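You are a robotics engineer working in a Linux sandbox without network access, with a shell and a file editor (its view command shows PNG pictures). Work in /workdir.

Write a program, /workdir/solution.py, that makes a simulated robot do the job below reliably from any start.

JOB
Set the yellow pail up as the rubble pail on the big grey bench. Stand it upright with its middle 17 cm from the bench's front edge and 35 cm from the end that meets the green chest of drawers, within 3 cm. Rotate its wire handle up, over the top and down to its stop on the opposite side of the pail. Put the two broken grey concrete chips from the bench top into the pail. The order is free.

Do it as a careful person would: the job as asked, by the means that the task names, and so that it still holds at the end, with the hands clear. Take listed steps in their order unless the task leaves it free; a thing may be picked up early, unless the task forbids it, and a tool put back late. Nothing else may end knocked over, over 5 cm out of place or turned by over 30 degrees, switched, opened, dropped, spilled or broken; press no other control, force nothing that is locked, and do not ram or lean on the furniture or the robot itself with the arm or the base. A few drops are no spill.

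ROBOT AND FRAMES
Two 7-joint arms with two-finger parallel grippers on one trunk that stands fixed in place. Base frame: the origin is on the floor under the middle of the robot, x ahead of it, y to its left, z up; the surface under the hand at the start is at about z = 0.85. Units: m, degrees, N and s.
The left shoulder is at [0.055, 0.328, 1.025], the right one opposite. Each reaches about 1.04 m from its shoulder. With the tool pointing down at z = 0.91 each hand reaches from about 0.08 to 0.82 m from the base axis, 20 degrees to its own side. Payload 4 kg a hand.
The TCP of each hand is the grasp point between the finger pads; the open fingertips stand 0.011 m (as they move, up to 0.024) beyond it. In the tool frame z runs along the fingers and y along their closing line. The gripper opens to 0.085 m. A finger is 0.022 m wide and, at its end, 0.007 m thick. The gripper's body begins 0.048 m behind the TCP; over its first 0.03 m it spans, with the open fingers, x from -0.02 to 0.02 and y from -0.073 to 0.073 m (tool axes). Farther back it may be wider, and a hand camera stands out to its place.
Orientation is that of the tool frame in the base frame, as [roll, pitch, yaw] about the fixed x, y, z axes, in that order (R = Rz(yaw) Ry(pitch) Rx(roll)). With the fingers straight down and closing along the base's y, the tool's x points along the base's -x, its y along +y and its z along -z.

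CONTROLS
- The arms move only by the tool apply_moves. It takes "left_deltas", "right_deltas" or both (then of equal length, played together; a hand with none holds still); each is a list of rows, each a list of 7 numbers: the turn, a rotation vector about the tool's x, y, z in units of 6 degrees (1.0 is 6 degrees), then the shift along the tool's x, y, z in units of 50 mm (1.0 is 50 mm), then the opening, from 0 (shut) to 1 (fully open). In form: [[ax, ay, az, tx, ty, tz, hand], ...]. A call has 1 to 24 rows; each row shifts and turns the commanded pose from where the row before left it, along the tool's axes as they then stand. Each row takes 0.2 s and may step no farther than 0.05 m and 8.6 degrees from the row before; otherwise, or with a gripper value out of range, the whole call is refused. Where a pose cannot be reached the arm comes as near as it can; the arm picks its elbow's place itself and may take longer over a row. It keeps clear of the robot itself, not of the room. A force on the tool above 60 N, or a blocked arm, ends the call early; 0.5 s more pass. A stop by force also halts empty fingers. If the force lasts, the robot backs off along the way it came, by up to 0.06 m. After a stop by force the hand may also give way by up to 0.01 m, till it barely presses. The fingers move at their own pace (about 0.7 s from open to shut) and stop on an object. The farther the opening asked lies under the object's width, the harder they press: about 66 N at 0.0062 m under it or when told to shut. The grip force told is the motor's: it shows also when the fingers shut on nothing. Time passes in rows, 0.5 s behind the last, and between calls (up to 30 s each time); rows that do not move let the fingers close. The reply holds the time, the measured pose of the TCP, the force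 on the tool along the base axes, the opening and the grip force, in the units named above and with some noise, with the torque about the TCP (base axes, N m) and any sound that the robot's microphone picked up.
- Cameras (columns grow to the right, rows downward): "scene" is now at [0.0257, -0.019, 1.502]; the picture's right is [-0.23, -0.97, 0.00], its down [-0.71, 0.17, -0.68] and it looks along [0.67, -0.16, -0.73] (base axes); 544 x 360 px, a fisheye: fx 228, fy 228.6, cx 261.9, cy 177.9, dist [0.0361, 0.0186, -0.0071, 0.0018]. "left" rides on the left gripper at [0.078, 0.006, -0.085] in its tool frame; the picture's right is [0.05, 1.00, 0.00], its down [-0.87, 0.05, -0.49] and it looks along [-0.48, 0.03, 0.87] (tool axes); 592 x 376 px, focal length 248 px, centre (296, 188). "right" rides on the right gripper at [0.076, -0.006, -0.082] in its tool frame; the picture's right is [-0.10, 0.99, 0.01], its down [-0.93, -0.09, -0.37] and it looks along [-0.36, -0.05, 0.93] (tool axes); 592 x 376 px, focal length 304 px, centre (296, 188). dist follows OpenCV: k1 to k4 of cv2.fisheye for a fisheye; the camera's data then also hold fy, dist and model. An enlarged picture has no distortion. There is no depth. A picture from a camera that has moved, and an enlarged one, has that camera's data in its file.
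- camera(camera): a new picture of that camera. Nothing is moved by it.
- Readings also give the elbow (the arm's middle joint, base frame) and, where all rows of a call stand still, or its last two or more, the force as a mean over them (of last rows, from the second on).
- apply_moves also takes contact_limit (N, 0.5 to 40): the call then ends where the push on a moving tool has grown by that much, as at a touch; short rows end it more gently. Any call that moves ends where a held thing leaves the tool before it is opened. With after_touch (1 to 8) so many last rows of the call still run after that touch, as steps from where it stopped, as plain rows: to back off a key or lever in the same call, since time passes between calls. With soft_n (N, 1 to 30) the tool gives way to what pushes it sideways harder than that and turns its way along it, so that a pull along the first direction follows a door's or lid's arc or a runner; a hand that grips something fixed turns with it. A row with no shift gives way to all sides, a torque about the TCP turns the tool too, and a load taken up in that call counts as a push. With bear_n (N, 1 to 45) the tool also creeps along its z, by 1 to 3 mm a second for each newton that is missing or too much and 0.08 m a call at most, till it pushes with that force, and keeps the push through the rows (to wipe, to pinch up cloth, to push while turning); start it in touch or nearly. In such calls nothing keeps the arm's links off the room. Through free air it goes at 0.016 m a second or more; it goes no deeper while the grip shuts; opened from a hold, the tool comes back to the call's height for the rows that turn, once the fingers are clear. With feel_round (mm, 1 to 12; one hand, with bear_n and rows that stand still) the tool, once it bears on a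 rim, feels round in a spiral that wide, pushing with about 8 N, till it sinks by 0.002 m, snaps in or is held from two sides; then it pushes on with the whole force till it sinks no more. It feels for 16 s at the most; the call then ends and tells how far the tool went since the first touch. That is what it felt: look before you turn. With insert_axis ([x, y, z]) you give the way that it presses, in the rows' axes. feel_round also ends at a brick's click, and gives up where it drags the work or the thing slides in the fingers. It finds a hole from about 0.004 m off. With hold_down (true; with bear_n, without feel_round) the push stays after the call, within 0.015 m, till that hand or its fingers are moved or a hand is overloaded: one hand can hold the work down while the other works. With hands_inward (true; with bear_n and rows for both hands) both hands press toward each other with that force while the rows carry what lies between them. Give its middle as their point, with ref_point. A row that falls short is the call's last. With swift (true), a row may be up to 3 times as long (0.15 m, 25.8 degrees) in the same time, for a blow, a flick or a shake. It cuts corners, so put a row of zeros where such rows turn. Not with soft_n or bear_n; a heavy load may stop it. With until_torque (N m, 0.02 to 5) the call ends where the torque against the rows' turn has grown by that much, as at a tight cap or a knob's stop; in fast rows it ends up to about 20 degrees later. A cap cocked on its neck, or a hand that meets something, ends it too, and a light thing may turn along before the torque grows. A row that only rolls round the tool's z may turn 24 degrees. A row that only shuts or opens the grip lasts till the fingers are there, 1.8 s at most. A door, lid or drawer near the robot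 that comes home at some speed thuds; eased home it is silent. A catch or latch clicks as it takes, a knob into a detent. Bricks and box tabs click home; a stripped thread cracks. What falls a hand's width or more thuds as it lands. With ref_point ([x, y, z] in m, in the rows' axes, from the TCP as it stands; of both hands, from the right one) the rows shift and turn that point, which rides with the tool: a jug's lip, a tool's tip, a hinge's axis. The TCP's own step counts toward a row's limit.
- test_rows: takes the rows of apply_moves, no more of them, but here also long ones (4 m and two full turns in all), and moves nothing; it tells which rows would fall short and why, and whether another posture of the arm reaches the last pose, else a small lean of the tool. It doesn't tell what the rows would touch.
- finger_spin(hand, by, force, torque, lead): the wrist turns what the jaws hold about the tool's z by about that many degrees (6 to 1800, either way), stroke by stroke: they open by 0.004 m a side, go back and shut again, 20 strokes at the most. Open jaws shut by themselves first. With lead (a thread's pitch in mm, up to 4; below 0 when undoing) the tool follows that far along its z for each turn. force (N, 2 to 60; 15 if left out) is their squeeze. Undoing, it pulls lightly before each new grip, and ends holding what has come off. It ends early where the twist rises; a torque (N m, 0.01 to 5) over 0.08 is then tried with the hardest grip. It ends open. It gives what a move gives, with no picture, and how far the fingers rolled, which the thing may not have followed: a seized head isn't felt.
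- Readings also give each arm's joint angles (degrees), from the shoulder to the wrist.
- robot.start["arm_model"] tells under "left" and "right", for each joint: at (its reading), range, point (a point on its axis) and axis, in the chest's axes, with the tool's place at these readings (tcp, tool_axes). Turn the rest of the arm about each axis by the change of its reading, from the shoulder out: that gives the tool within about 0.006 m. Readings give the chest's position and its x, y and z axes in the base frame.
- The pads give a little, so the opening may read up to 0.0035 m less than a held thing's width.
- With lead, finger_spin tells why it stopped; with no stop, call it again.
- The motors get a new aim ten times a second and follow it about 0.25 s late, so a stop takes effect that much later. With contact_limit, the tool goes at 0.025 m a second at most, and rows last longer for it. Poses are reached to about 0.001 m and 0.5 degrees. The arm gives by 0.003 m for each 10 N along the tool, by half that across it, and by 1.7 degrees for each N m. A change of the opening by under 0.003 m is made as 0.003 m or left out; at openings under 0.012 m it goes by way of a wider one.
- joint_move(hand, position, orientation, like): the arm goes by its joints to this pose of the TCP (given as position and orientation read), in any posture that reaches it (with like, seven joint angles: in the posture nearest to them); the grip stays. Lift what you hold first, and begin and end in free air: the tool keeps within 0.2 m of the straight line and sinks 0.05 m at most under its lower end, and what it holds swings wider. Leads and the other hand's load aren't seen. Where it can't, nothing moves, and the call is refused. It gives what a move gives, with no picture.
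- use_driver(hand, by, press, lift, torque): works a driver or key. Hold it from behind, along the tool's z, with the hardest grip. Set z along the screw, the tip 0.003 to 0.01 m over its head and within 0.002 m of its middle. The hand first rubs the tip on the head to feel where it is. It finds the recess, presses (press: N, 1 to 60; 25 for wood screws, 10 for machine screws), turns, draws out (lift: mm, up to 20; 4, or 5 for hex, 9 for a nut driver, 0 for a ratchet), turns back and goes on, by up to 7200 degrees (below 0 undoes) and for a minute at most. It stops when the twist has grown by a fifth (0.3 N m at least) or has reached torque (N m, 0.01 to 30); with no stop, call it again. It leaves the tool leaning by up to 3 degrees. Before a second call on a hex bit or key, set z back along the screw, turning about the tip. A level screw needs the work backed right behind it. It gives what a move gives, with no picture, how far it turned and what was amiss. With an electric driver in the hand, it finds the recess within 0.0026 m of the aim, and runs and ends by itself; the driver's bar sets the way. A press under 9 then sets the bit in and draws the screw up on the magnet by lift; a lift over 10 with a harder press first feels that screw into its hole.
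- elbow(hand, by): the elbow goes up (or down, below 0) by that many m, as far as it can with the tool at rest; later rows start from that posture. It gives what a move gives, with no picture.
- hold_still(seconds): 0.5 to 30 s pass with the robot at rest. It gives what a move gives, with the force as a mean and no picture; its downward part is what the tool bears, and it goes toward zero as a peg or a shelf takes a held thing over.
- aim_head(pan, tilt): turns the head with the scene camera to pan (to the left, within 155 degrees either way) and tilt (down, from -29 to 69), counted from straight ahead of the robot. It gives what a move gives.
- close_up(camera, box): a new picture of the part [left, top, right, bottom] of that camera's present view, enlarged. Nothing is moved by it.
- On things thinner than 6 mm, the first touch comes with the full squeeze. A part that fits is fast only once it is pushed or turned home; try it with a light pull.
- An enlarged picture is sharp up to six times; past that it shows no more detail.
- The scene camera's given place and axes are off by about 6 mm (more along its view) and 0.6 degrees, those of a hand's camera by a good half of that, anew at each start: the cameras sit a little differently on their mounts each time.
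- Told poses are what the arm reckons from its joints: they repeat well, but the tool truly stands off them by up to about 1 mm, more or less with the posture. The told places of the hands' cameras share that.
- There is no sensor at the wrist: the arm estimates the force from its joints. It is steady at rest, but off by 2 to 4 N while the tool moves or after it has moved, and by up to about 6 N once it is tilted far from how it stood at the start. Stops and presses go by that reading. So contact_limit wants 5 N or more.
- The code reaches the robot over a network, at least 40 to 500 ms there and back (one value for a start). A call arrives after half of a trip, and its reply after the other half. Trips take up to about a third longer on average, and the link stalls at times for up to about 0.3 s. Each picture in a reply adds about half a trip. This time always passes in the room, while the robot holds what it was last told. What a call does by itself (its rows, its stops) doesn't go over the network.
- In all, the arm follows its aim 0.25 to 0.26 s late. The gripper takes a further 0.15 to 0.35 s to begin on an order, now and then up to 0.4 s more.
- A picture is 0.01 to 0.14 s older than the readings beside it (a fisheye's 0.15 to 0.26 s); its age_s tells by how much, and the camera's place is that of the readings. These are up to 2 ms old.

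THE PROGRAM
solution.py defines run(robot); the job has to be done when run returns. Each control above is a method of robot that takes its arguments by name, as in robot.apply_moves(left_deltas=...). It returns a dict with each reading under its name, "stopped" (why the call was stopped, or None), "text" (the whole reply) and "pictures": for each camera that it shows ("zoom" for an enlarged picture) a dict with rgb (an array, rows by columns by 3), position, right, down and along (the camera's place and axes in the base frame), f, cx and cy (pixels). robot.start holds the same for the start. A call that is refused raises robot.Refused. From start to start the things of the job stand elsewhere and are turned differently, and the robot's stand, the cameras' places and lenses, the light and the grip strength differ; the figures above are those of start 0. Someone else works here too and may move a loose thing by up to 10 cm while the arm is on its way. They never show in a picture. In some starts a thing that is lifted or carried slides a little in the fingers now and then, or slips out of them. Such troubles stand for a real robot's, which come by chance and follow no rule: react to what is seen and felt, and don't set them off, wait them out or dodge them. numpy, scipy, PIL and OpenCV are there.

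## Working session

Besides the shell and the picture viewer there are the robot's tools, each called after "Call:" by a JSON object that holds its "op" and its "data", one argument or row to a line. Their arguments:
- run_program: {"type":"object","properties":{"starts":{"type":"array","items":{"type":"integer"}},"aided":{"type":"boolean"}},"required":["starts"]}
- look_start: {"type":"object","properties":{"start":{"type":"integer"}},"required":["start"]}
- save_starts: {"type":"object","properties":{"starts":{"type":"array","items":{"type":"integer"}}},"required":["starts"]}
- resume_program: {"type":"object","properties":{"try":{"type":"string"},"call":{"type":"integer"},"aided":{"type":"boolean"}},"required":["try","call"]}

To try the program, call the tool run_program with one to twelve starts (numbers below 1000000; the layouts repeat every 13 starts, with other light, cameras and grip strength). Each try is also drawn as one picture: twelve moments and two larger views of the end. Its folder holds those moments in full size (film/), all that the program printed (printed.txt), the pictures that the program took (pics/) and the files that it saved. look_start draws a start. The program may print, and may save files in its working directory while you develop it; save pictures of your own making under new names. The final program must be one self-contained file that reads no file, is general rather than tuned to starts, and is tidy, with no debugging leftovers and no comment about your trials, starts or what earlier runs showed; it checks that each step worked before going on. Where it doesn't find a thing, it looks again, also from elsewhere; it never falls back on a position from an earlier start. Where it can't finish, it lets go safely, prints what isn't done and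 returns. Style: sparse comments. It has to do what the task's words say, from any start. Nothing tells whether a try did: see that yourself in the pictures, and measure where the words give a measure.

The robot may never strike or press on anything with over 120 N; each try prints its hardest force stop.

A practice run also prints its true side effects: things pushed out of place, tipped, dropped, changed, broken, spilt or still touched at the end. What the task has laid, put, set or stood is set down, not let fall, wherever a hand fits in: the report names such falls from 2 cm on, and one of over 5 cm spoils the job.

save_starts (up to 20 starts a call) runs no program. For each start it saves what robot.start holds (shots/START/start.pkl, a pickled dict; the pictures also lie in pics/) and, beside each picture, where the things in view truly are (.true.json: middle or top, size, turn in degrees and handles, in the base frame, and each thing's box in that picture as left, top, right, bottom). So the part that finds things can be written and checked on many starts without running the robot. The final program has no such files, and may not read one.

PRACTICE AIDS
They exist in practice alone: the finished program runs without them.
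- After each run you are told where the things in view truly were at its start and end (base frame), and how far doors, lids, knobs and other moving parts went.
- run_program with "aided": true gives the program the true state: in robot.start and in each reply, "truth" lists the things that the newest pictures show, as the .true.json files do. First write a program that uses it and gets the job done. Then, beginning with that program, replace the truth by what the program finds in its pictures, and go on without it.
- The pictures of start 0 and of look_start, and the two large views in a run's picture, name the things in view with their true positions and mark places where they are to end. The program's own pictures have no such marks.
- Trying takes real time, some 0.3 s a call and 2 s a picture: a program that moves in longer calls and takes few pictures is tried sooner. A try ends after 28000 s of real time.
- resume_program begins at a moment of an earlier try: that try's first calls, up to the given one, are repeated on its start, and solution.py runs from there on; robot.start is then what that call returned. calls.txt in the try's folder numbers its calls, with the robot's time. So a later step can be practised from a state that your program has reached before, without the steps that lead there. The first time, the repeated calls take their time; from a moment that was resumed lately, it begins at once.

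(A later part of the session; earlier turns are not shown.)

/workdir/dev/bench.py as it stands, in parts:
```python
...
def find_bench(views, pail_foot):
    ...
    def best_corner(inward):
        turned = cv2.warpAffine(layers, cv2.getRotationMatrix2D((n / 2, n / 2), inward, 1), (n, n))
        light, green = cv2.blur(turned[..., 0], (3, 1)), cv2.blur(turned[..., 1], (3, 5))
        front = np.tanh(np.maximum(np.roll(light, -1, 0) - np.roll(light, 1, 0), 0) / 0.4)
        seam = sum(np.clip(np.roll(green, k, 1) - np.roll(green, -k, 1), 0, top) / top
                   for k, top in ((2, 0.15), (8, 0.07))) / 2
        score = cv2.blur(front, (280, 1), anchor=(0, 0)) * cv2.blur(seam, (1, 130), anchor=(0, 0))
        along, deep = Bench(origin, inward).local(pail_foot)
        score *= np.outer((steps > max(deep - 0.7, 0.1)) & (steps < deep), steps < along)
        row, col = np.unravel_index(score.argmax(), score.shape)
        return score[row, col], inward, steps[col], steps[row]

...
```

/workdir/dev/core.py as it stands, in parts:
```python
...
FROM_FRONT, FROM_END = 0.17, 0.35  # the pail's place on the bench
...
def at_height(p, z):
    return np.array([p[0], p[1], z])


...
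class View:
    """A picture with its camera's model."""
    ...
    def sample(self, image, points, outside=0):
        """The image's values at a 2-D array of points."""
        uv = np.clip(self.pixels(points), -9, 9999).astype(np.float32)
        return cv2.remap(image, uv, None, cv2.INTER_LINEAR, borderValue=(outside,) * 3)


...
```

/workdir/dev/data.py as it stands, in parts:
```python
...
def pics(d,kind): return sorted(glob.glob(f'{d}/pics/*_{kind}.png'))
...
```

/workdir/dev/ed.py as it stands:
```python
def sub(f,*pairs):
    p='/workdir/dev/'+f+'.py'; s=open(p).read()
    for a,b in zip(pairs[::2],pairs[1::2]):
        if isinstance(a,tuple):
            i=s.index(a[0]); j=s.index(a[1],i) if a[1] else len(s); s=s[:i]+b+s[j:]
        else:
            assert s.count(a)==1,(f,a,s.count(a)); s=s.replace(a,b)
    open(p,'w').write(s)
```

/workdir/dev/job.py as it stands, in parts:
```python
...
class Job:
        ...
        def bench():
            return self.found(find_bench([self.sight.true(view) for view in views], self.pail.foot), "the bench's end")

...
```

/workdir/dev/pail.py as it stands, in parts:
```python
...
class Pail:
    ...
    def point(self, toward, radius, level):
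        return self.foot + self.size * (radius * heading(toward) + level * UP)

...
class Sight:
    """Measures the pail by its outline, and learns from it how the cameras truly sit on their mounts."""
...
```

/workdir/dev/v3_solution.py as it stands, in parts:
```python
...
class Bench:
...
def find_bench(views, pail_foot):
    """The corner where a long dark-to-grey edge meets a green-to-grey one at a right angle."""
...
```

```bash
cd /workdir && cat dev/pail.py dev/spy.py dev/off.py; cat dev/t9.py; cat sm.py; cat lg.sh
```

```text
# ---------------------------------------------------------------- seeing the pail

@dataclass
class Pail:
    foot: np.ndarray  # middle of its base
    size: float  # across the rim; its other measures are shares of this
    spout: float  # bearing

    LEVELS = np.r_[np.linspace(0.008, 0.9, 14), 0.917, 0.937]
    RADII = np.r_[np.linspace(0.371, 0.476, 14), 0.5, 0.494]
    HEIGHT, FLOOR, PIVOT, HANDLE, GRIP = 0.947, 0.022, 0.874, 0.52, 0.073

    def point(self, toward, radius, level):
        return self.foot + self.size * (radius * heading(toward) + level * UP)

    @property
    def middle(self):
        return self.point(0.0, 0, 0.5)

    @property
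    def mouth(self):
        return self.point(0.0, 0, self.HEIGHT)

    def hull(self):
        return np.vstack([self.point(np.arange(0.0, 360, 20), self.RADII[k], self.LEVELS[k]) for k in (0, 7, 13)])

    def clearance(self, middles, radii):
        """The least gap between the balls and the wall, with room for the handle outside it."""
        low, high = self.size * np.array([[0.36, 0], [0.475, self.HEIGHT]])
        p = np.stack([span(middles - self.foot), middles[..., 2] - self.foot[2]], -1)
        share = np.clip((p - low) @ (high - low) / ((high - low) ** 2).sum(), 0, 1)
        wall = span(p - low - share[..., None] * (high - low)) - 0.004
        handle = span(p - self.size * np.array([self.HANDLE, self.PIVOT])) - 0.013
        return (np.minimum(wall, handle) - radii).min()

    def outline_miss(self, eye, rays):
        """The angle by which each ray passes outside the pail's outline."""
        length = (self.foot[2] + self.LEVELS * self.size - eye[2]) / np.minimum(rays[:, 2:], -0.01)
        p = (eye - self.foot)[:2] + length[..., None] * rays[:, None, :2]
        gap = span(p) - self.RADII * self.size
        gap[:, -2:] -= 0.033 * self.size * np.exp(-(wrap(bearing(p[:, -2:]) - self.spout) / 15) ** 2)
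        steepness = abs(rays[:, 2:]) / np.hypot(rays[:, 2:], (unit(p) * rays[:, None, :2]).sum(-1))
        return (gap * steepness / abs(length)).min(1)


def yellowness(rgb):
    """Share and amount of yellow in each pixel, with the picture's colour cast taken out."""
    c = cv2.GaussianBlur(rgb.astype(np.float32), (0, 0), 0.8)
    dull = c[(c.min(2) > 0.68 * c.max(2)) & (c.min(2) > 50)]
    if len(dull) > 500:
        c /= np.median(dull / dull.mean(1, keepdims=True), axis=0)
    r, g, b = cv2.split(c)
    amount = (r + g) / 2 - b
    return amount / ((r + g) / 2 + 12) * ((g > 0.6 * r) & (g < 1.2 * r)), amount


def yellow_outline(view):
    """The pixels on the edges of the big yellow patches."""
    share, amount = yellowness(view.rgb)
    mask = cv2.morphologyEx((share > 0.3).astype(np.uint8), cv2.MORPH_OPEN, np.ones((3, 3)))
    patches = cv2.findContours(mask, cv2.RETR_EXTERNAL, cv2.CHAIN_APPROX_NONE)[0]
    band = np.zeros_like(mask)
    cv2.drawContours(band, [p for p in patches if cv2.contourArea(p) > 1500], -1, 1, 5)
    edges = cv2.Canny(np.clip(amount + 30, 0, 255).astype(np.uint8), 25, 60, L2gradient=True)
    pixels = np.argwhere((edges > 0) & (band > 0))[:, ::-1]
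    return np.random.default_rng(0).permutation(pixels)[:300].astype(float)


def spot_pail(views, level, size):
    """The rough place at which a pail's shape is yellow all over."""
    places = np.dstack(np.meshgrid(np.arange(0, 1.2, 0.01), np.arange(-1.1, 1.1, 0.01), [level])).reshape(-1, 3)
    shape = Pail(np.zeros(3), 0.92 * size, 0.0).hull()
    filled = np.max([v.sample(np.float32(yellowness(v.rgb)[0] > 0.3), places[:, None] + shape).mean(1) for v in views], 0)
    if filled.max() < 0.7:
        return None
    best = (filled > filled.max() - 0.05) & (span(places - places[filled.argmax()]) < 0.08)
    return Pail(places[best].mean(0), size, 0.0)


class Sight:
    """Measures the pail by its outline, and learns from it how the cameras truly sit on their mounts."""

    MOUNTS = {"scene": slice(2, 8), "left": slice(8, 14), "right": slice(14, 20)}

    def __init__(self):
        mount = np.array([0.004, 0.004, 0.007, 0.007, 0.007, 0.007])
        self.known = np.r_[0.85, 0.28, np.zeros(18)]  # bench level, pail size, shift and turn of each camera
        self.spread = np.diag(np.r_[0.008, 0.03, mount, 0.55 * mount, 0.55 * mount] ** 2)

    @property
    def level(self):
        return self.known[0]

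    @property
    def size(self):
        return self.known[1]

    def learn_level(self, felt):
        gain = self.spread[0] / (self.spread[0, 0] + 0.0007 ** 2)
        self.known = self.known + gain * (felt - self.level)
        self.spread = self.spread - np.outer(gain, self.spread[0])

    def true(self, view, known=None):
        mount = (self.known if known is None else known)[self.MOUNTS[view.camera]]
        view = copy(view)
        view.eye, view.axes = view.eye + mount[:3] @ view.axes, view.axes @ cv2.Rodrigues(mount[3:] @ view.axes)[0].T
        return view

    def measure(self, views, guess):
        """The pail that fits the views, or None. A single view tells its place alone."""
        outlines = [yellow_outline(view) for view in views]
        if min(map(len, outlines)) < 100:
            return None
        fully = len(views) > 1
        root = np.linalg.cholesky(self.spread)

        def unpack(x):
            known = self.known + root @ x[3:] if fully else self.known
            return Pail(np.r_[x[:2] / 100, known[0]], known[1], wrap(10 * x[2]) if fully else guess.spout), known

        def misses(x):
            pail, known = unpack(x)
            seen = [self.true(view, known) for view in views]
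            return [pail.outline_miss(v.eye, v.rays(edge)) * v.focal[0] for v, edge in zip(seen, outlines)]

        def cost(x, slack):
            miss = np.concatenate(misses(x)) / slack
            return np.r_[0.5 * np.sign(miss) * np.sqrt(np.log1p(miss ** 2)), x[3:]]

        x = start = np.r_[guess.foot[:2] * 100, np.zeros(21 * fully)]
        for slack in (12, 4, 1.5):
            x = least_squares(cost, x, args=(slack,), max_nfev=15).x
        if fully:
            x[2] = min(range(36), key=lambda spout: (cost(np.r_[x[:2], spout, x[3:]], 2) ** 2).sum())
        fit = min((least_squares(cost, x0, args=(1,), max_nfev=20) for x0 in ([x] if fully else [x, start])),
                  key=lambda fit: fit.cost)
        pail, known = unpack(fit.x)
        for view, edge, miss in zip(views, outlines, misses(fit.x)):
            sides = bearing(edge[abs(miss) < 2] - view.pixels(pail.point(0.0, 0, 0.6)))
            if np.mean(np.histogram(sides, 24, (-180, 180))[0] > 1) < (0.5 if fully else 0.2):
                return None
        if fully:
            self.known = known
            self.spread = root @ np.linalg.inv(fit.jac.T @ fit.jac + 1e-6 * np.eye(len(x)))[3:, 3:] @ root.T
        return pail


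def tipped(view, pail, raised):
    """Whether the pail looks raised on the side with that bearing rather than upright."""
    votes = np.where(yellowness(view.rgb)[0] > 0.3, 1, -1) * (view.rgb.max(2) > 45)
    hinge = pail.point(raised + 180, pail.RADII[0], pail.PIVOT)

    def fit(tilt):
        return votes[view.covered(hinge + (pail.hull() - hinge) @ turn(heading(raised + 90), tilt))].sum()

    return max((-3, 0, 3, 6, 9, 12), key=fit) > 3


def handle_side(view, pail):
    """The bearing, counted from the spout, toward which the handle lies on its stop; None if it can't be seen to."""
    around = bearing(view.eye - pail.foot) + np.arange(-50.0, 50)
    levels = np.r_[0.74, np.arange(0.81, 0.89, 0.004)]
    strip = view.sample(yellowness(view.rgb)[0], np.array([pail.point(around, 0.51, level) for level in levels]))
    wall, wire = strip[0] > 0.3, strip[1:].min(0) < 0.6 * strip[0]
    for side in (0, 180):
        across = np.cos(np.radians(around - pail.spout - side))
        telling = wall & (abs(across) > 0.08)
        if telling.sum() > 25 and np.mean((wire == (across > 0))[telling]) > 0.85:
            return side
    return None


# ---- development only
import json, time, traceback
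np.set_printoptions(precision=4, suppress=True, linewidth=200)
class Spy:
    def __init__(self, robot):
        self.robot = robot; self.start = robot.start; self.Refused = robot.Refused
        self.file = open('log.txt', 'w'); self.n = 0; self.T = {}; self.last = None
        self.take(robot.start)
    def say(self, *a):
        print(*a, file=self.file, flush=True)
    def take(self, r):
        new = {}
        for t in r.get('truth') or []:
            new.setdefault(t['name'] + (str(t['size'][0]) if t['name'] == 'concrete chip' else ''), t)
        self.T.update(new)
        return new
    def __getattr__(self, name):
        def call(**k):
            self.n += 1
            try:
                r = getattr(self.robot, name)(**k)
            except self.Refused as e:
                self.say(self.n, name, 'REFUSED', e); raise
            new = self.take(r)
            h = k.get('hand') or next((s for s in ('left', 'right') if s + '_deltas' in k), None)
            if h and 'clock' in r:
                std = ('clock', 'left_', 'right_', 'chest', 'head pan')
                extra = [l[:160] for l in r['text'].split('\n') if not l.startswith(std) and 'allow a turn' not in l]
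                self.say(' ', self.n, r['clock'], name[:5], h[0], [round(v, 4) for v in r[h + '_position']], 'F', r[h + '_contact_force'], 'w', r[h + '_width'], 'q', [round(v) for v in r[h + '_joint angles']], extra or '', 'STOP' if r['stopped'] else '')
            elif name in ('camera', 'close_up'):
                b = new.get('bucket', {}); g = new.get('second bucket handle', {})
                self.say(' ', self.n, name, k['camera'], *(['T', b.get('centre'), b.get('yaw'), b.get('tilt'), g.get('now')] if b else []), *[t['centre'] for n, t in new.items() if 'chip' in n])
                if self.T:
                    json.dump(self.T, open('truth.json', 'w'))
            return r
        return call

def brief(x):
    if isinstance(x, Swing): return 'swing(%s lean %d bite %.4f ease %.0f side %.0f)' % (x.arm.name, x.lean, x.bite, x.ease(), bearing(x.out))
    if isinstance(x, Patch): return ''
    if isinstance(x, Arm): return x.name
    if isinstance(x, Chip): return 'chip(%s d%.1f l%.0f o%.3f)' % (x.middle[:2].round(3), x.doubt, x.lengthwise, x.oblong)
    if isinstance(x, Pail): return 'pail(%s s%.4f yaw%.1f)' % (x.foot, x.size, wrap(x.spout - 90))
    if isinstance(x, (list, tuple)): return '[' + ' '.join(brief(v) for v in x if not isinstance(v, list)) [:200] + ']'
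    if isinstance(x, np.ndarray) and x.ndim > 1: return ''
    if isinstance(x, float): return '%.4f' % x
    return str(x)

_run = run
def run(robot):
    spy = Spy(robot)
    def watch(name):
        inner = getattr(Job, name)
        def call(self, *a, **k):
            try:
                r = inner(self, *a, **k)
            except Trouble as e:
                spy.say('!', spy.n, name, e); raise
            except Exception:
                spy.say('!', traceback.format_exc()); raise
            if name == 'inspect':
                spy.say('#', spy.n, name, brief(self.pail), 'side', self.side, 'in', brief([(p - self.pail.foot)[:2].round(3) for p in self.inside]), 'off %.4f' % span(self.pail.foot - self.goal) if self.bench else '')
                json.dump(dict(known=self.sight.known.tolist(), pail=[*self.pail.foot, self.pail.size, self.pail.spout]), open('sight_%03d.json' % spy.n, 'w'))
            elif name == 'survey':
                spy.say('#', spy.n, name, 'goal', self.goal, self.bench.inward, brief(self.pail))
            elif name == 'pick':
                ax = a[1][-1][1]; spy.say('#', spy.n, name, a[0].name, 'spin %.0f tilt %.0f roll %.0f' % (bearing(ax[:, 0]), np.degrees(np.arcsin(ax[2, 0])), np.degrees(np.arcsin(ax[2, 1]))))
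            elif name != 'pail_still' or not r:
                spy.say('#', spy.n, name, *map(brief, a[:1] if name == 'put_down' else a), '->', brief(r))
            return r
        setattr(Job, name, call)
    for name in 'inspect pail_still survey feel_level chips_in_sight look_closely pick put_in put_down choose_place carry lay_over recover'.split():
        if hasattr(Job, name): watch(name)
    if robot.start.get('truth'):
        touch = Arm.touch
        def seen_touch(self, pose):
            if self.width < 0.015: spy.camera(camera=self.name)
            r = touch(self, pose)
            if self.width < 0.015: spy.camera(camera=self.name)
            return r
        Arm.touch = seen_touch
    _run(spy)
    spy.say('# end cpu %.0f' % time.process_time())
import sys,time,pickle; sys.path.insert(0,'/workdir/dev')
from core import *; from data import *
for f in ('pail','bench','chips','plan'): exec(open(f'/workdir/dev/{f}.py').read())
np.set_printoptions(precision=3,suppress=True,linewidth=170)
S=pickle.load(open('/workdir/dev/sights.pkl','rb'))
st=pickle.load(open('/workdir/shots/0/start.pkl','rb')); arms=[Arm(None,st,n) for n in ('left','right')]
PAILS={}
for d in RUNS:
    T=truth(d)['bucket']; PAILS[int(d.split('start')[1])]=Pail(at_height(T['centre'],T['foot_top_z'][0]),T['size'][0],T['yaw']+90)
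_init = Job.__init__
def _i(self, robot):
    _init(self, robot); self.vain_searches = 1 + int(robot.start['left_position'][0] * 1e4) % 2
Job.__init__ = _i
import sys,re,glob,json,os
sys.path.insert(0,'/workdir/dev'); from data import GOALS
import numpy as np
for d in sorted(glob.glob('/workdir/runs/%s_start*'%sys.argv[1]),key=lambda d:int(d.split('start')[1])):
    n=int(d.split('start')[1]); out=[]; last=''
    for l in open(d+'/log.txt'):
        w=l.split()
        if l.startswith('!'): out.append('[!'+' '.join(w[1:])[:70]+']')
        elif l.startswith('#'):
            if w[2]=='inspect': last=l; out.append('.')
            elif w[2]=='survey':
                g=np.array(re.search(r'goal \[(.*?)\]',l)[1].split()[:2],float); out.append('goal%s'%((g-GOALS[n%13])*1000).round().astype(int))
            elif w[2] in('pick','put_in','put_down'): out.append(w[2]+'-'+w[3][0])
            elif w[2]=='lay_over': out.append('swing(%s)'%' '.join(w[5:12:2]).rstrip(')'))
            elif w[2] in('carry','pail_still'): out.append(w[2])
    m=re.search(r'pail\(\[(.*?)\]',last); p=np.array(m[1].split()[:2],float) if m else np.zeros(2)
    print(n,' '.join(out),'| seen off true goal %.0f mm'%(1000*np.linalg.norm(p-GOALS[n%13])))
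#!/bin/sh
# lg.sh run [from_pattern]: short log
sed -n "/${2:-.}/,\$p" /workdir/runs/$1/log.txt | sed -E 's/\["stopped in row ([0-9]+)[^]]*$/stop\1/; s/\["stopped in row ([0-9]+).*/stop\1/; s/ q \[[^]]*\]//; s/(T \[[^]]*\] [-0-9.]+ [0-9.]+ [-0-9.None]+).*/\1/; s/apply //; s/close_up/cu/; s/, / /g' | cut -c1-170
```

```bash
cd /workdir && ls runs/022_start133 runs/022_start133/pics | head -120; ./lg.sh runs/022_start133 | head -60
```

```text
runs/022_start133:
calls.txt
film
film.png
log.txt
pics
printed.txt
sight_028.json
sight_087.json
sight_126.json
sight_159.json
sight_187.json
solution.py
truth.json

runs/022_start133/pics:
000_left.json
000_left.png
000_right.json
000_right.png
000_scene.json
000_scene.png
008_left.json
008_left.png
011_right.json
011_right.png
014_scene.json
014_scene.png
017_scene.json
017_scene.png
020_scene.json
020_scene.png
024_right.json
024_right.png
028_right.json
028_right.png
034_zoom.json
034_zoom.png
037_left.json
037_left.png
040_right.json
040_right.png
043_scene.json
043_scene.png
046_scene.json
046_scene.png
049_scene.json
049_scene.png
057_zoom.json
057_zoom.png
073_zoom.json
073_zoom.png
077_right.json
077_right.png
078_zoom.json
078_zoom.png
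084_zoom.json
084_zoom.png
093_zoom.json
093_zoom.png
102_right.json
102_right.png
108_zoom.json
108_zoom.png
111_zoom.json
111_zoom.png
114_zoom.json
114_zoom.png
118_zoom.json
118_zoom.png
122_zoom.json
122_zoom.png
127_zoom.json
127_zoom.png
131_right.json
131_right.png
134_right.json
134_right.png
142_left.json
142_left.png
146_left.json
146_left.png
152_zoom.json
152_zoom.png
156_zoom.json
156_zoom.png
159_left.json
159_left.png
160_zoom.json
160_zoom.png
164_zoom.json
164_zoom.png
174_zoom.json
174_zoom.png
183_left.json
183_left.png
189_zoom.json
189_zoom.png
194_zoom.json
194_zoom.png
199_zoom.json
199_zoom.png
203_zoom.json
203_zoom.png
206_left.json
206_left.png
214_left.json
214_left.png
219_zoom.json
219_zoom.pngsed: can't read /workdir/runs/runs/022_start133/log.txt: No such file or directory
```

```bash
cd /workdir && ./lg.sh 022_start133 | grep -v '^  .*cu\|camera' | head -90; cat dev/data.py
```

```text
  1 1.4 l [0.3733 0.3359 1.2254] F [0.9 1.1 -1.0] w 0.0851  
  2 9.9 joint l [0.0806 0.7196 1.2246] F [1.2 0.4 -0.1] w 0.0851  
  3 11.4 r [0.3729 -0.3357 1.225] F [0.6 -1.4 -2.9] w 0.0851  
  4 21.1 joint r [0.0798 -0.7194 1.2244] F [1.5 -0.8 -0.2] w 0.0851  
  5 25.3 l [0.4069 0.4902 1.3044] F [1.3 1.6 0.1] w 0.0851  
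  7 29.9 r [0.4075 -0.4918 1.3057] F [1.3 -2.4 -2.0] w 0.0851  
  18 45.0 l [0.0803 0.7208 1.2246] F [0.6 -0.5 0.8] w 0.0851  
  19 49.5 r [0.571 -0.3573 1.3156] F [1.0 -2.1 -1.9] w 0.0851  
  21 55.2 r [0.5687 -0.285 1.3154] F [1.1 -1.4 -1.4] w 0.0851  
  22 57.2 r [0.5674 -0.2661 1.3158] F [0.1 -1.9 -1.3] w 0.0851  
  24 63.8 r [0.1783 -0.7224 1.2357] F [0.9 0.0 -2.4] w 0.0851  
  25 65.1 r [0.0795 -0.719 1.2247] F [1.7 0.0 -1.0] w 0.0851  
# 28 inspect pail([ 0.6092 -0.2825  0.8539] s0.2916 yaw-176.8) side 180 in [] 
  29 74.8 l [0.4052 0.4915 1.3182] F [0.3 2.2 0.3] w 0.0851  
  31 80.1 r [0.4032 -0.4917 1.3207] F [2.2 -0.9 -0.8] w 0.0851  
  42 95.4 l [0.0796 0.7187 1.2245] F [2.1 0.7 0.6] w 0.0851  
  43 99.6 r [0.081 -0.7209 1.2253] F [1.8 -0.2 -0.6] w 0.0851  
  44 101.4 joint r [0.0805 -0.72 1.2252] F [0.3 0.1 -0.3] w 0.0851  
  48 110.1 l [0.6161 0.3401 1.2086] F [0.4 0.4 -0.5] w 0.0201  
  49 111.8 l [0.6273 0.2008 1.2] F [-0.4 0.3 1.7] w 0.0201  
  50 113.5 elbow l [0.627 0.2016 1.1999] F [-0.5 1.2 2.5] w 0.0201 ['left hand out of reach approached as far as the arm can: row 1'] 
  51 125.5 l [0.6277 0.2002 0.9138] F [1.6 0.8 1.0] w 0.0201  
  52 131.0 l [0.6276 0.2 0.871] F [1.3 1.2 5.8] w 0.0201  
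  53 132.3 l [0.6275 0.2004 0.871] F [0.5 1.1 2.1] w 0.0201 stop2
  54 136.1 l [0.6253 0.2008 1.1999] F [1.2 0.4 1.7] w 0.0201  
# 54 feel_level -> 0.8462
# 54 survey goal [0.5982 0.2617 0.8463] 3.75 pail([ 0.6092 -0.2825  0.8463] s0.2947 yaw-176.8)
  55 142.9 l [0.2165 0.725 1.2256] F [2.6 0.4 0.5] w 0.0201  
  56 144.6 l [0.0798 0.7201 1.2248] F [2.1 2.0 0.6] w 0.0201  
# 59 chips_in_sight False -> [chip([ 0.87  -0.113] d2.4 l30 o0.006) chip([0.535 0.061] d3.6 l168 o0.005)]
  60 153.8 r [0.5785 -0.2846 1.2116] F [0.1 0.0 0.0] w 0.0851  
  61 156.8 r [0.498 0.0291 1.2064] F [0.3 -0.7 -1.0] w 0.0851  
# 63 look_closely right chip([0.535 0.061] d3.6 l168 o0.005) -> [chip([0.542 0.061] d1.5 l160 o0.006) ]
  64 160.6 r [0.5417 0.061 1.1955] F [-0.6 0.0 -0.5] w 0.0624  
  65 162.1 elbow r [0.5416 0.0609 1.1954] F [0.4 -0.2 -0.7] w 0.0624 ['right hand out of reach approached as far as the arm can: row 1'] 
  69 178.6 r [0.5418 0.0607 0.8732] F [0.0 1.0 0.5] w 0.0624  
  70 180.8 r [0.5418 0.0608 0.8735] F [-0.1 1.0 0.8] w 0.0333  
  71 184.2 r [0.5417 0.0613 1.1947] F [1.7 -0.3 -2.0] w 0.0333  
# 71 pick right spin -21 tilt 0 roll 0
  72 188.4 r [0.5859 -0.2831 1.1963] F [0.3 0.3 -1.2] w 0.0333  
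  76 203.4 r [0.5869 -0.2835 0.9116] F [0.4 0.8 0.7] w 0.0333  
  77 208.3 r [0.5849 -0.2838 0.8781] F [-0.9 0.3 0.5] w 0.0333 stop21
  78 209.2 r [0.5849 -0.2836 0.879] F [-0.6 0.3 -1.2] w 0.0333  
  79 211.0 r [0.585 -0.2835 0.8791] F [-0.6 0.3 -1.0] w 0.0554  
  80 214.5 r [0.5856 -0.2859 1.1949] F [1.4 -0.2 -1.1] w 0.0554  
# 80 put_in right -> None
  81 216.4 r [0.526 -0.2896 1.3256] F [2.7 -0.9 -0.5] w 0.0851  
  83 222.9 r [0.0805 -0.7185 1.221] F [1.3 0.9 -0.4] w 0.0851  
  84 224.8 joint r [0.0809 -0.7198 1.2246] F [0.2 -0.6 -1.5] w 0.0851  
# 87 inspect pail([ 0.6106 -0.282   0.8463] s0.2947 yaw-176.5) side 180 in [[-0.029 -0.001]] off 0.5438
# 90 chips_in_sight False -> [chip([ 0.87  -0.112] d2.9 l27 o0.007)]
# 96 choose_place [chip([ 0.87  -0.112] d2.9 l27 o0.007)] -> [[0.5869 0.2576 0.8463] 0.0160]
  97 246.5 r [0.5053 -0.4026 1.1936] F [1.6 -1.7 -2.1] w 0.0604  
  101 254.4 r [0.5491 -0.4052 1.0996] F [1.5 -0.1 0.4] w 0.0604  
  105 260.2 r [0.5494 -0.4052 1.1001] F [0.3 -1.3 0.0] w 0.0109  
  106 261.7 r [0.5497 -0.4047 1.1142] F [1.2 -0.3 -7.6] w 0.0099  
  107 267.4 r [0.5152 0.1391 1.1295] F [0.8 0.3 -6.7] w 0.0099  
  109 271.5 r [0.5168 0.1386 1.1002] F [2.4 0.8 -3.2] w 0.0099  
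  111 274.9 r [0.5174 0.1388 1.0995] F [1.8 0.5 -2.1] w 0.0601  
  112 277.5 r [0.4734 0.1414 1.1951] F [2.9 -1.7 -2.0] w 0.0601  
! 112 carry the pail did not come all the way
  113 283.0 r [0.5293 -0.5219 1.2166] F [0.3 -2.1 -0.5] w 0.0601  
  114 287.5 r [0.0812 -0.7204 1.2257] F [0.2 -0.1 -2.0] w 0.0601  
  115 293.0 l [0.4671 0.481 1.2942] F [-0.6 0.6 0.2] w 0.0851  
  116 295.4 l [0.5049 0.3206 1.3256] F [-1.1 2.0 0.0] w 0.0851  
  118 301.2 l [0.4954 0.2548 1.326] F [-0.5 2.1 0.3] w 0.0851  
  119 303.4 l [0.4939 0.2298 1.3253] F [0.1 1.3 -0.6] w 0.0851  
  121 309.2 l [0.2153 0.7014 1.2404] F [0.9 0.5 -1.8] w 0.0851  
  122 310.8 l [0.0803 0.7191 1.2257] F [1.8 0.9 0.7] w 0.0851  
  123 312.6 joint l [0.0803 0.7192 1.2248] F [0.2 0.3 -1.0] w 0.0851  
# 126 inspect pail([0.5832 0.2611 0.8463] s0.2917 yaw-177.5) side 180 in [[-0.028  0.   ]] off 0.0150
# 129 chips_in_sight False -> [chip([ 0.865 -0.109] d3.2 l28 o0.006)]
  130 326.5 l [0.6869 0.4302 1.2074] F [-0.7 1.5 0.4] w 0.0851  
  131 330.5 l [0.7079 -0.0245 1.2025] F [-0.6 0.4 1.1] w 0.0851  
# 133 look_closely left chip([ 0.865 -0.109] d3.2 l28 o0.006) -> [chip([ 0.875 -0.106] d3.4 l37 o0.007) ]
  134 332.8 l [0.7221 -0.0711 1.1923] F [-0.1 0.7 -0.2] w 0.062  
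  138 350.5 l [0.8642 -0.1024 0.8747] F [-1.1 0.5 0.9] w 0.062  
  139 352.8 l [0.8647 -0.1021 0.8765] F [-0.2 1.0 3.0] w 0.03  
  140 356.3 l [0.7225 -0.071 1.1903] F [0.8 2.0 -0.1] w 0.03  
# 140 pick left spin -13 tilt 48 roll 0
  141 362.1 l [0.6442 0.2316 1.1912] F [0.8 -0.1 0.9] w 0.03  
  142 363.9 l [0.5965 0.2805 1.1928] F [2.3 0.1 -1.0] w 0.03  
  143 366.1 elbow l [0.5965 0.2802 1.1926] F [0.4 1.1 0.1] w 0.03 ['left hand out of reach approached as far as the arm can: row 1'] 
  147 380.8 l [0.5993 0.2791 0.9108] F [0.8 0.8 1.4] w 0.03  
  148 383.9 l [0.5984 0.2793 0.8945] F [0.2 1.2 0.8] w 0.0297 stop12
  149 385.4 l [0.598 0.2792 0.8946] F [0.4 1.9 0.1] w 0.0297 stop4
  150 386.3 l [0.5981 0.2792 0.8956] F [1.0 2.0 -0.9] w 0.0297  
  151 388.0 l [0.5982 0.2792 0.8959] F [1.6 1.7 -0.7] w 0.0515  
  152 391.3 l [0.5975 0.2786 1.1929] F [1.7 1.2 -2.4] w 0.0515  
# 152 put_in left -> None
import glob,json,cv2,numpy as np,os
def pic(f):
    p=json.load(open(f[:-4]+'.json')); p['rgb']=cv2.imread(f)[...,::-1]; return p
def pics(d,kind): return sorted(glob.glob(f'{d}/pics/*_{kind}.png'))
def truth(d): return json.load(open(sorted(glob.glob(d+'/truth_*.json'))[-1]))
RUNS=sorted(glob.glob('/workdir/runs/010_start*'),key=lambda d:int(d.split('start')[1]))
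def _g(x,y,yaw):
    a=np.radians(yaw); return (x-.6*np.cos(a)+.24*np.sin(a), y-.6*np.sin(a)-.24*np.cos(a))
GOALS={0:(.592,.177),1:(.574,.314),2:(.577,.224),3:(.625,.266),5:(.534,.243),6:(.627,.292),7:(.564,.210),8:(.279,.546),10:(.624,.268),
 4:_g(.889,-.315,-85),9:_g(.849,-.326,-89),11:_g(.834,-.327,-86),12:_g(.822,-.403,-91)}
CHIPS={0:[(.659,-.113),(.619,-.217)],1:[(.829,.058),(.674,-.006)],2:[(.718,-.367),(.661,-.131)],3:[(.876,-.112),(.543,.062)],4:[(.773,.048),(.648,-.066)],5:[(.745,-.058),(.558,.007)],6:[(.831,.077),(.63,-.01)],7:[(.806,-.114),(.487,-.079)],8:[(.504,.431),(.305,.307)],9:[(.762,-.004),(.641,-.079)],10:[(.634,-.033),(.488,.087)],11:[(.845,-.071),(.633,-.085)],12:[(.67,-.013),(.609,.006)]}
INWARD={0:-5.25,1:5.25,2:-4,3:3.5,4:5.3,5:5,6:3,7:-1,8:40.5,9:1,10:.5,11:4.4,12:-1}
```

```bash
cd /workdir && python3 mont.py v/b1.png 2 1.6 runs/022_start133/pics/043_scene.png runs/022_start133/pics/046_scene.png runs/022_start133/pics/049_scene.png runs/019_start107/pics/$(ls runs/019_start107/pics | grep 'scene.png' | sed -n 6p); ls v/b1.png v/v/b1.png 2>/dev/null; cat mont.py
```

```text
v/b1.png
import sys,cv2,numpy as np
def mont(files,out,cols=3,scale=1):
    ims=[cv2.imread(f) if isinstance(f,str) else f for f in files]
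    ims=[cv2.resize(i,None,fx=scale,fy=scale,interpolation=cv2.INTER_CUBIC if scale>1 else cv2.INTER_AREA) for i in ims]
    h=max(i.shape[0] for i in ims);w=max(i.shape[1] for i in ims)
    rows=(len(ims)+cols-1)//cols
    M=np.zeros((rows*h,cols*w,3),np.uint8)
    for k,i in enumerate(ims):
        i=i.copy()
        if isinstance(files[k],str): cv2.putText(i,files[k][-34:],(3,12),0,0.4,(0,255,255),1)
        M[k//cols*h:k//cols*h+i.shape[0],k%cols*w:k%cols*w+i.shape[1]]=i
    cv2.imwrite(out,M)
if __name__=='__main__':
    mont(sys.argv[4:],sys.argv[1],int(sys.argv[2]),float(sys.argv[3]))
```

View /workdir/v/b1.png

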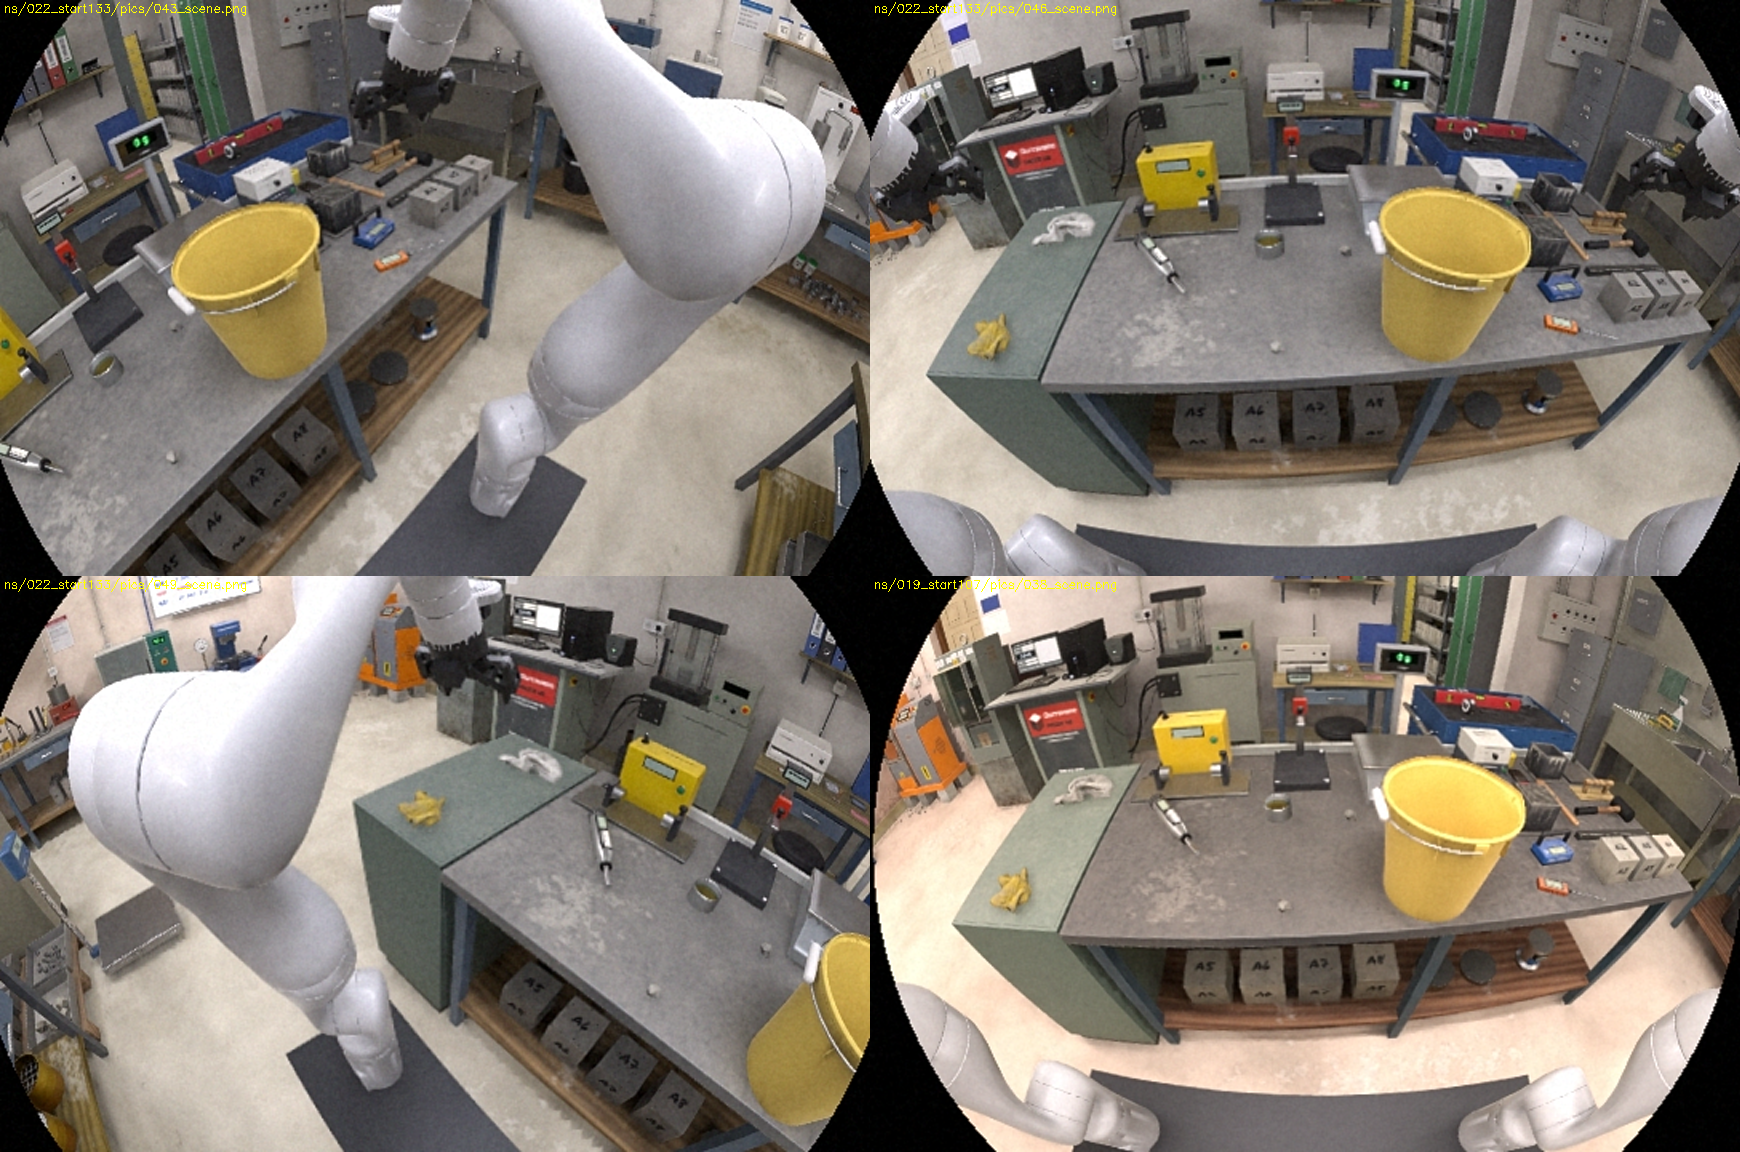

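```bash
cd /workdir && export OMP_NUM_THREADS=1 && cat > dev/bset.py <<'EOF'
exec(open('/workdir/dev/off.py').read())
import re
SETS=[]
for d in sorted(glob.glob('/workdir/runs/0[12]*_start*')):
    n=int(d.split('start')[1])
    sj=sorted(glob.glob(d+'/sight_*.json'))
    sc=pics(d,'scene')
    if len(sj)<2 or len(sc)<7: continue
    s=Sight(); j=json.load(open(sj[1])); s.known=np.array(j['known'])
    j0=json.load(open(sj[0]))
    foot=at_height(j0['pail'][:3],s.level)
    SETS.append((d.split('/')[-1],n,s,foot,[s.true(View(pic(f),'scene')) for f in sc[4:7]]))
EOF
cat > /tmp/b.py <<'EOF'
exec(open('/workdir/dev/bset.py').read())
print(type(S), list(S)[:20] if isinstance(S,dict) else len(S))
for name,n,s,foot,views in SETS:
    b=find_bench(views,foot)
    g=b.point(FROM_END,FROM_FRONT)[:2]-GOALS[n%13]
    true=Bench(np.r_[GOALS[n%13],s.level],b.inward); true=Bench(true.point(-FROM_END,-FROM_FRONT),b.inward)
    deep=np.arange(-.048,.025,.004); al=np.arange(.05,.7,.004)
    pts=true.point(*np.meshgrid(al,deep))
    prof=np.median(views[1].sample(views[1].rgb,pts).mean(2),1)
    print(name,n%13,(g*1000).round(),b.inward,prof.round().astype(int))
EOF
python3 /tmp/b.py
```

```text
<class 'dict'> [0, 1, 2, 3, 4, 5, 7, 8, 9, 10, 11, 12]
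012_start0 0 [-1. -4.] -6.0 [ 49  41  41  42  42  49  52  62  76  79  78  78  97 127 126 123 123 123 123]
012_start5 5 [ 1. -3.] 4.0 [ 58  55  50  43  44  45  52  78  96  95  92 108 154 173 169 167 167 167 167]
013_start1 1 [-2. -2.] 5.25 [ 45  48  49  48  48  47  59  78  82  78  74  81 114 134 132 129 128 128 128]
013_start2 2 [ 1. -3.] -3.75 [ 68  67  56  51  51  54  50  64  88 108 111 110 119 156 178 176 174 173 172]
013_start4 4 [-1. -0.] 5.25 [ 49  52  50  49  47  48  61  70  71  71  71  82 114 127 124 122 122 121 121]
013_start8 8 [ 2. -4.] 40.5 [ 15  15  18  21  24  30  41  53  54  53  58 101 134 131 130 129 129 129 130]
019_start107 3 [ 1. -2.] 3.75 [ 61  60  59  59  56  45  60  85  85  82  80  82 122 152 152 149 148 147 146]
019_start110 6 [-2. -4.] 2.75 [ 55  54  54  53  53  49  48  66  76  76  74  74  90 126 137 133 132 131 130]
019_start111 7 [-0. -3.] -1.5 [ 66  57  49  46  48  47  47  73  94 111 109 110 144 183 182 180 179 179 178]
019_start112 8 [-1.  1.] 40.25 [ 33  26  25  31  30  39  48  49  64  71  71  70  77 136 166 159 158 158 158]
019_start113 9 [-1. -1.] 1.0 [ 56  55  58  62  62  59  60  84  97  99  97  97 121 157 162 159 157 157 156]
019_start114 10 [-2. -2.] 0.0 [ 54  55  52  53  49  47  66  77  84  82  79  86 123 144 139 137 136 135 135]
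019_start115 11 [-5. -1.] 4.5 [ 44  43  44  43  44  50  65  77  78  77  82 114 138 137 135 135 134 134 133]
019_start116 12 [ 2. -0.] -1.25 [ 49  46  49  47  54  55  55  64  83  95  97  97 104 141 167 162 160 159 159]
021_start117 0 [-1. -1.] -5.75 [ 37  37  37  37  39  43  48  63  82  87  86  91 120 155 162 160 159 158 157]
021_start118 1 [-1. -5.] 5.0 [ 52  52  53  58  57  56  57  71  87  91  89  87 108 148 155 153 151 150 150]
021_start119 2 [ 2. -2.] -4.0 [ 46  43  37  36  35  33  40  59  71  71  69  76 113 133 130 128 127 127 128]
021_start121 4 [ 0. -3.] 5.0 [ 58  60  59  59  58  61  78  90  88  86  84  99 137 148 144 142 141 141 141]
021_start122 5 [ 1. -3.] 4.0 [ 77  78  72  68  59  63  60  85 127 132 124 126 176 228 226 223 222 221 222]
021_start124 7 [-0. -3.] -1.5 [ 55  53  45  42  42  42  48  71  88  89  88  99 134 155 154 152 152 152 152]
021_start125 8 [ 2. -2.] 40.25 [ 47  43  45  50  49  50  50  52  58  60  56  58  91 125 125 125 123 123 122]
022_start133 3 [-27.  -4.] 3.75 [ 48  47  46  42  41  44  74  90  88  86  87 105 145 160 155 154 153 153 152]
022_start138 8 [ 4. -5.] 40.25 [ 48  41  34  38  41  46  51  56  65  70  69  67  83 142 149 145 144 144 143]
022_start140 10 [-2. -2.] 0.0 [36 36 35 34 34 32 28 49 55 56 55 55 63 96 99 97 95 95 95]
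022_start141 11 [-4.  1.] 4.25 [ 45  42  42  42  45  47  55  76  89  87  86  98 130 145 144 143 142 141 141]
022_start146 3 [-23.  -4.] 3.75 [ 59  57  56  54  45  31  57  92  96  94  92  94 123 155 155 150 149 149 149]
```

```bash
cd /workdir && export OMP_NUM_THREADS=1 && python3 - <<'EOF'
exec(open('/workdir/dev/ed.py').read())
sub('bench','''        front = np.tanh(np.maximum(np.roll(light, -1, 0) - np.roll(light, 1, 0), 0) / 0.4)
''','''        before, behind, near, far = (np.roll(light, -k, 0) for k in (-1, 1, 2, 11))
        still_to_come = np.maximum(far - near, 0)  # tells the slab's lower edge from its upper one
        front = np.tanh(np.maximum(behind - before - 2 * still_to_come, 0) / 0.4)
''')
EOF
cat > /tmp/b.py <<'EOF'
exec(open('/workdir/dev/bset.py').read())
src=open('/workdir/dev/bench.py').read()
src=src.replace("        return score[row, col], inward, steps[col], steps[row]","        s2=score.copy(); s2[row-3:row+4]=0; s3=score.copy(); s3[:,col-3:col+4]=0; DBG[inward]=(score.max(),s2.max(),s3.max())\n        return score[row, col], inward, steps[col], steps[row]")
DBG={}
exec(src)
for d in RUNS:
    n=int(d.split('start')[1])
    if n in S:
        s=S[n]; 
        if not isinstance(s,Sight):
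            k=s; s=Sight(); s.known=np.array(k if not isinstance(k,(tuple,dict)) else k[0])
        SETS.append((d.split('/')[-1],n,s,at_height(PAILS[n].foot,s.level),[s.true(View(pic(f),'scene')) for f in pics(d,'scene')[1:4]]))
for name,n,s,foot,views in SETS:
    DBG.clear()
    b=find_bench(views,foot)
    g=b.point(FROM_END,FROM_FRONT)[:2]-GOALS[n%13]
    other=max(v[0] for a,v in DBG.items() if abs(a-b.inward)>3)
    print(name,n%13,(g*1000).round(),b.inward,np.round(DBG[b.inward],2),round(float(other),2))
EOF
python3 /tmp/b.py
```

```text
012_start0 0 [-1. -4.] -6.0 [0.4  0.04 0.32] 0.14
012_start5 5 [ 1. -3.] 4.0 [0.51 0.06 0.38] 0.22
013_start1 1 [-2. -2.] 5.25 [0.35 0.03 0.29] 0.13
013_start2 2 [ 1. -3.] -3.75 [0.43 0.06 0.34] 0.15
013_start4 4 [-1. -0.] 5.25 [0.49 0.05 0.36] 0.2
013_start8 8 [ 2. -4.] 40.5 [0.17 0.03 0.12] 0.07
019_start107 3 [-3. -3.] 3.75 [0.49 0.06 0.37] 0.21
019_start110 6 [-2. -4.] 2.75 [0.55 0.09 0.36] 0.1
019_start111 7 [-0. -3.] -1.5 [0.48 0.11 0.4 ] 0.09
019_start112 8 [-1.  1.] 40.25 [0.19 0.04 0.13] 0.08
019_start113 9 [-1. -1.] 1.0 [0.46 0.13 0.36] 0.06
019_start114 10 [-2. -2.] 0.0 [0.55 0.18 0.39] 0.09
019_start115 11 [-5. -1.] 4.5 [0.6  0.06 0.42] 0.23
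019_start116 12 [ 2. -0.] -1.25 [0.36 0.11 0.26] 0.08
021_start117 0 [-1. -1.] -5.75 [0.54 0.05 0.4 ] 0.17
021_start118 1 [-1. -5.] 5.0 [0.47 0.11 0.38] 0.17
021_start119 2 [ 2. -2.] -4.0 [0.59 0.07 0.38] 0.22
021_start121 4 [ 0. -3.] 5.0 [0.49 0.06 0.34] 0.2
021_start122 5 [ 1. -3.] 4.0 [0.52 0.05 0.4 ] 0.22
021_start124 7 [-1. -0.] -1.25 [0.55 0.16 0.4 ] 0.09
021_start125 8 [ 2. -2.] 40.25 [0.17 0.02 0.13] 0.11
022_start133 3 [-2. -1.] 3.5 [0.47 0.06 0.35] 0.19
022_start138 8 [ 4. -5.] 40.25 [0.19 0.03 0.15] 0.09
022_start140 10 [-2. -2.] 0.0 [0.51 0.18 0.38] 0.08
022_start141 11 [-4.  1.] 4.25 [0.36 0.05 0.31] 0.2
022_start146 3 [ 1. -2.] 3.75 [0.4  0.06 0.32] 0.19
010_start0 0 [-1. -4.] -6.0 [0.41 0.05 0.31] 0.13
010_start1 1 [-2. -2.] 5.25 [0.34 0.04 0.28] 0.11
010_start2 2 [1. 1.] -3.75 [0.42 0.06 0.32] 0.15
010_start3 3 [-3. -3.] 3.75 [0.43 0.06 0.35] 0.17
010_start4 4 [ 0. -3.] 5.0 [0.47 0.05 0.34] 0.21
010_start5 5 [ 1. -3.] 4.0 [0.51 0.06 0.38] 0.21
010_start7 7 [-1. -4.] -1.25 [0.6  0.15 0.45] 0.1
010_start8 8 [ 2. -2.] 40.25 [0.18 0.02 0.13] 0.08
010_start9 9 [ 0. -4.] 0.75 [0.54 0.13 0.41] 0.09
010_start10 10 [-2. -2.] 0.0 [0.44 0.13 0.34] 0.08
010_start11 11 [-3. -2.] 4.0 [0.47 0.05 0.34] 0.2
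010_start12 12 [1. 3.] -1.0 [0.39 0.1  0.29] 0.05
```

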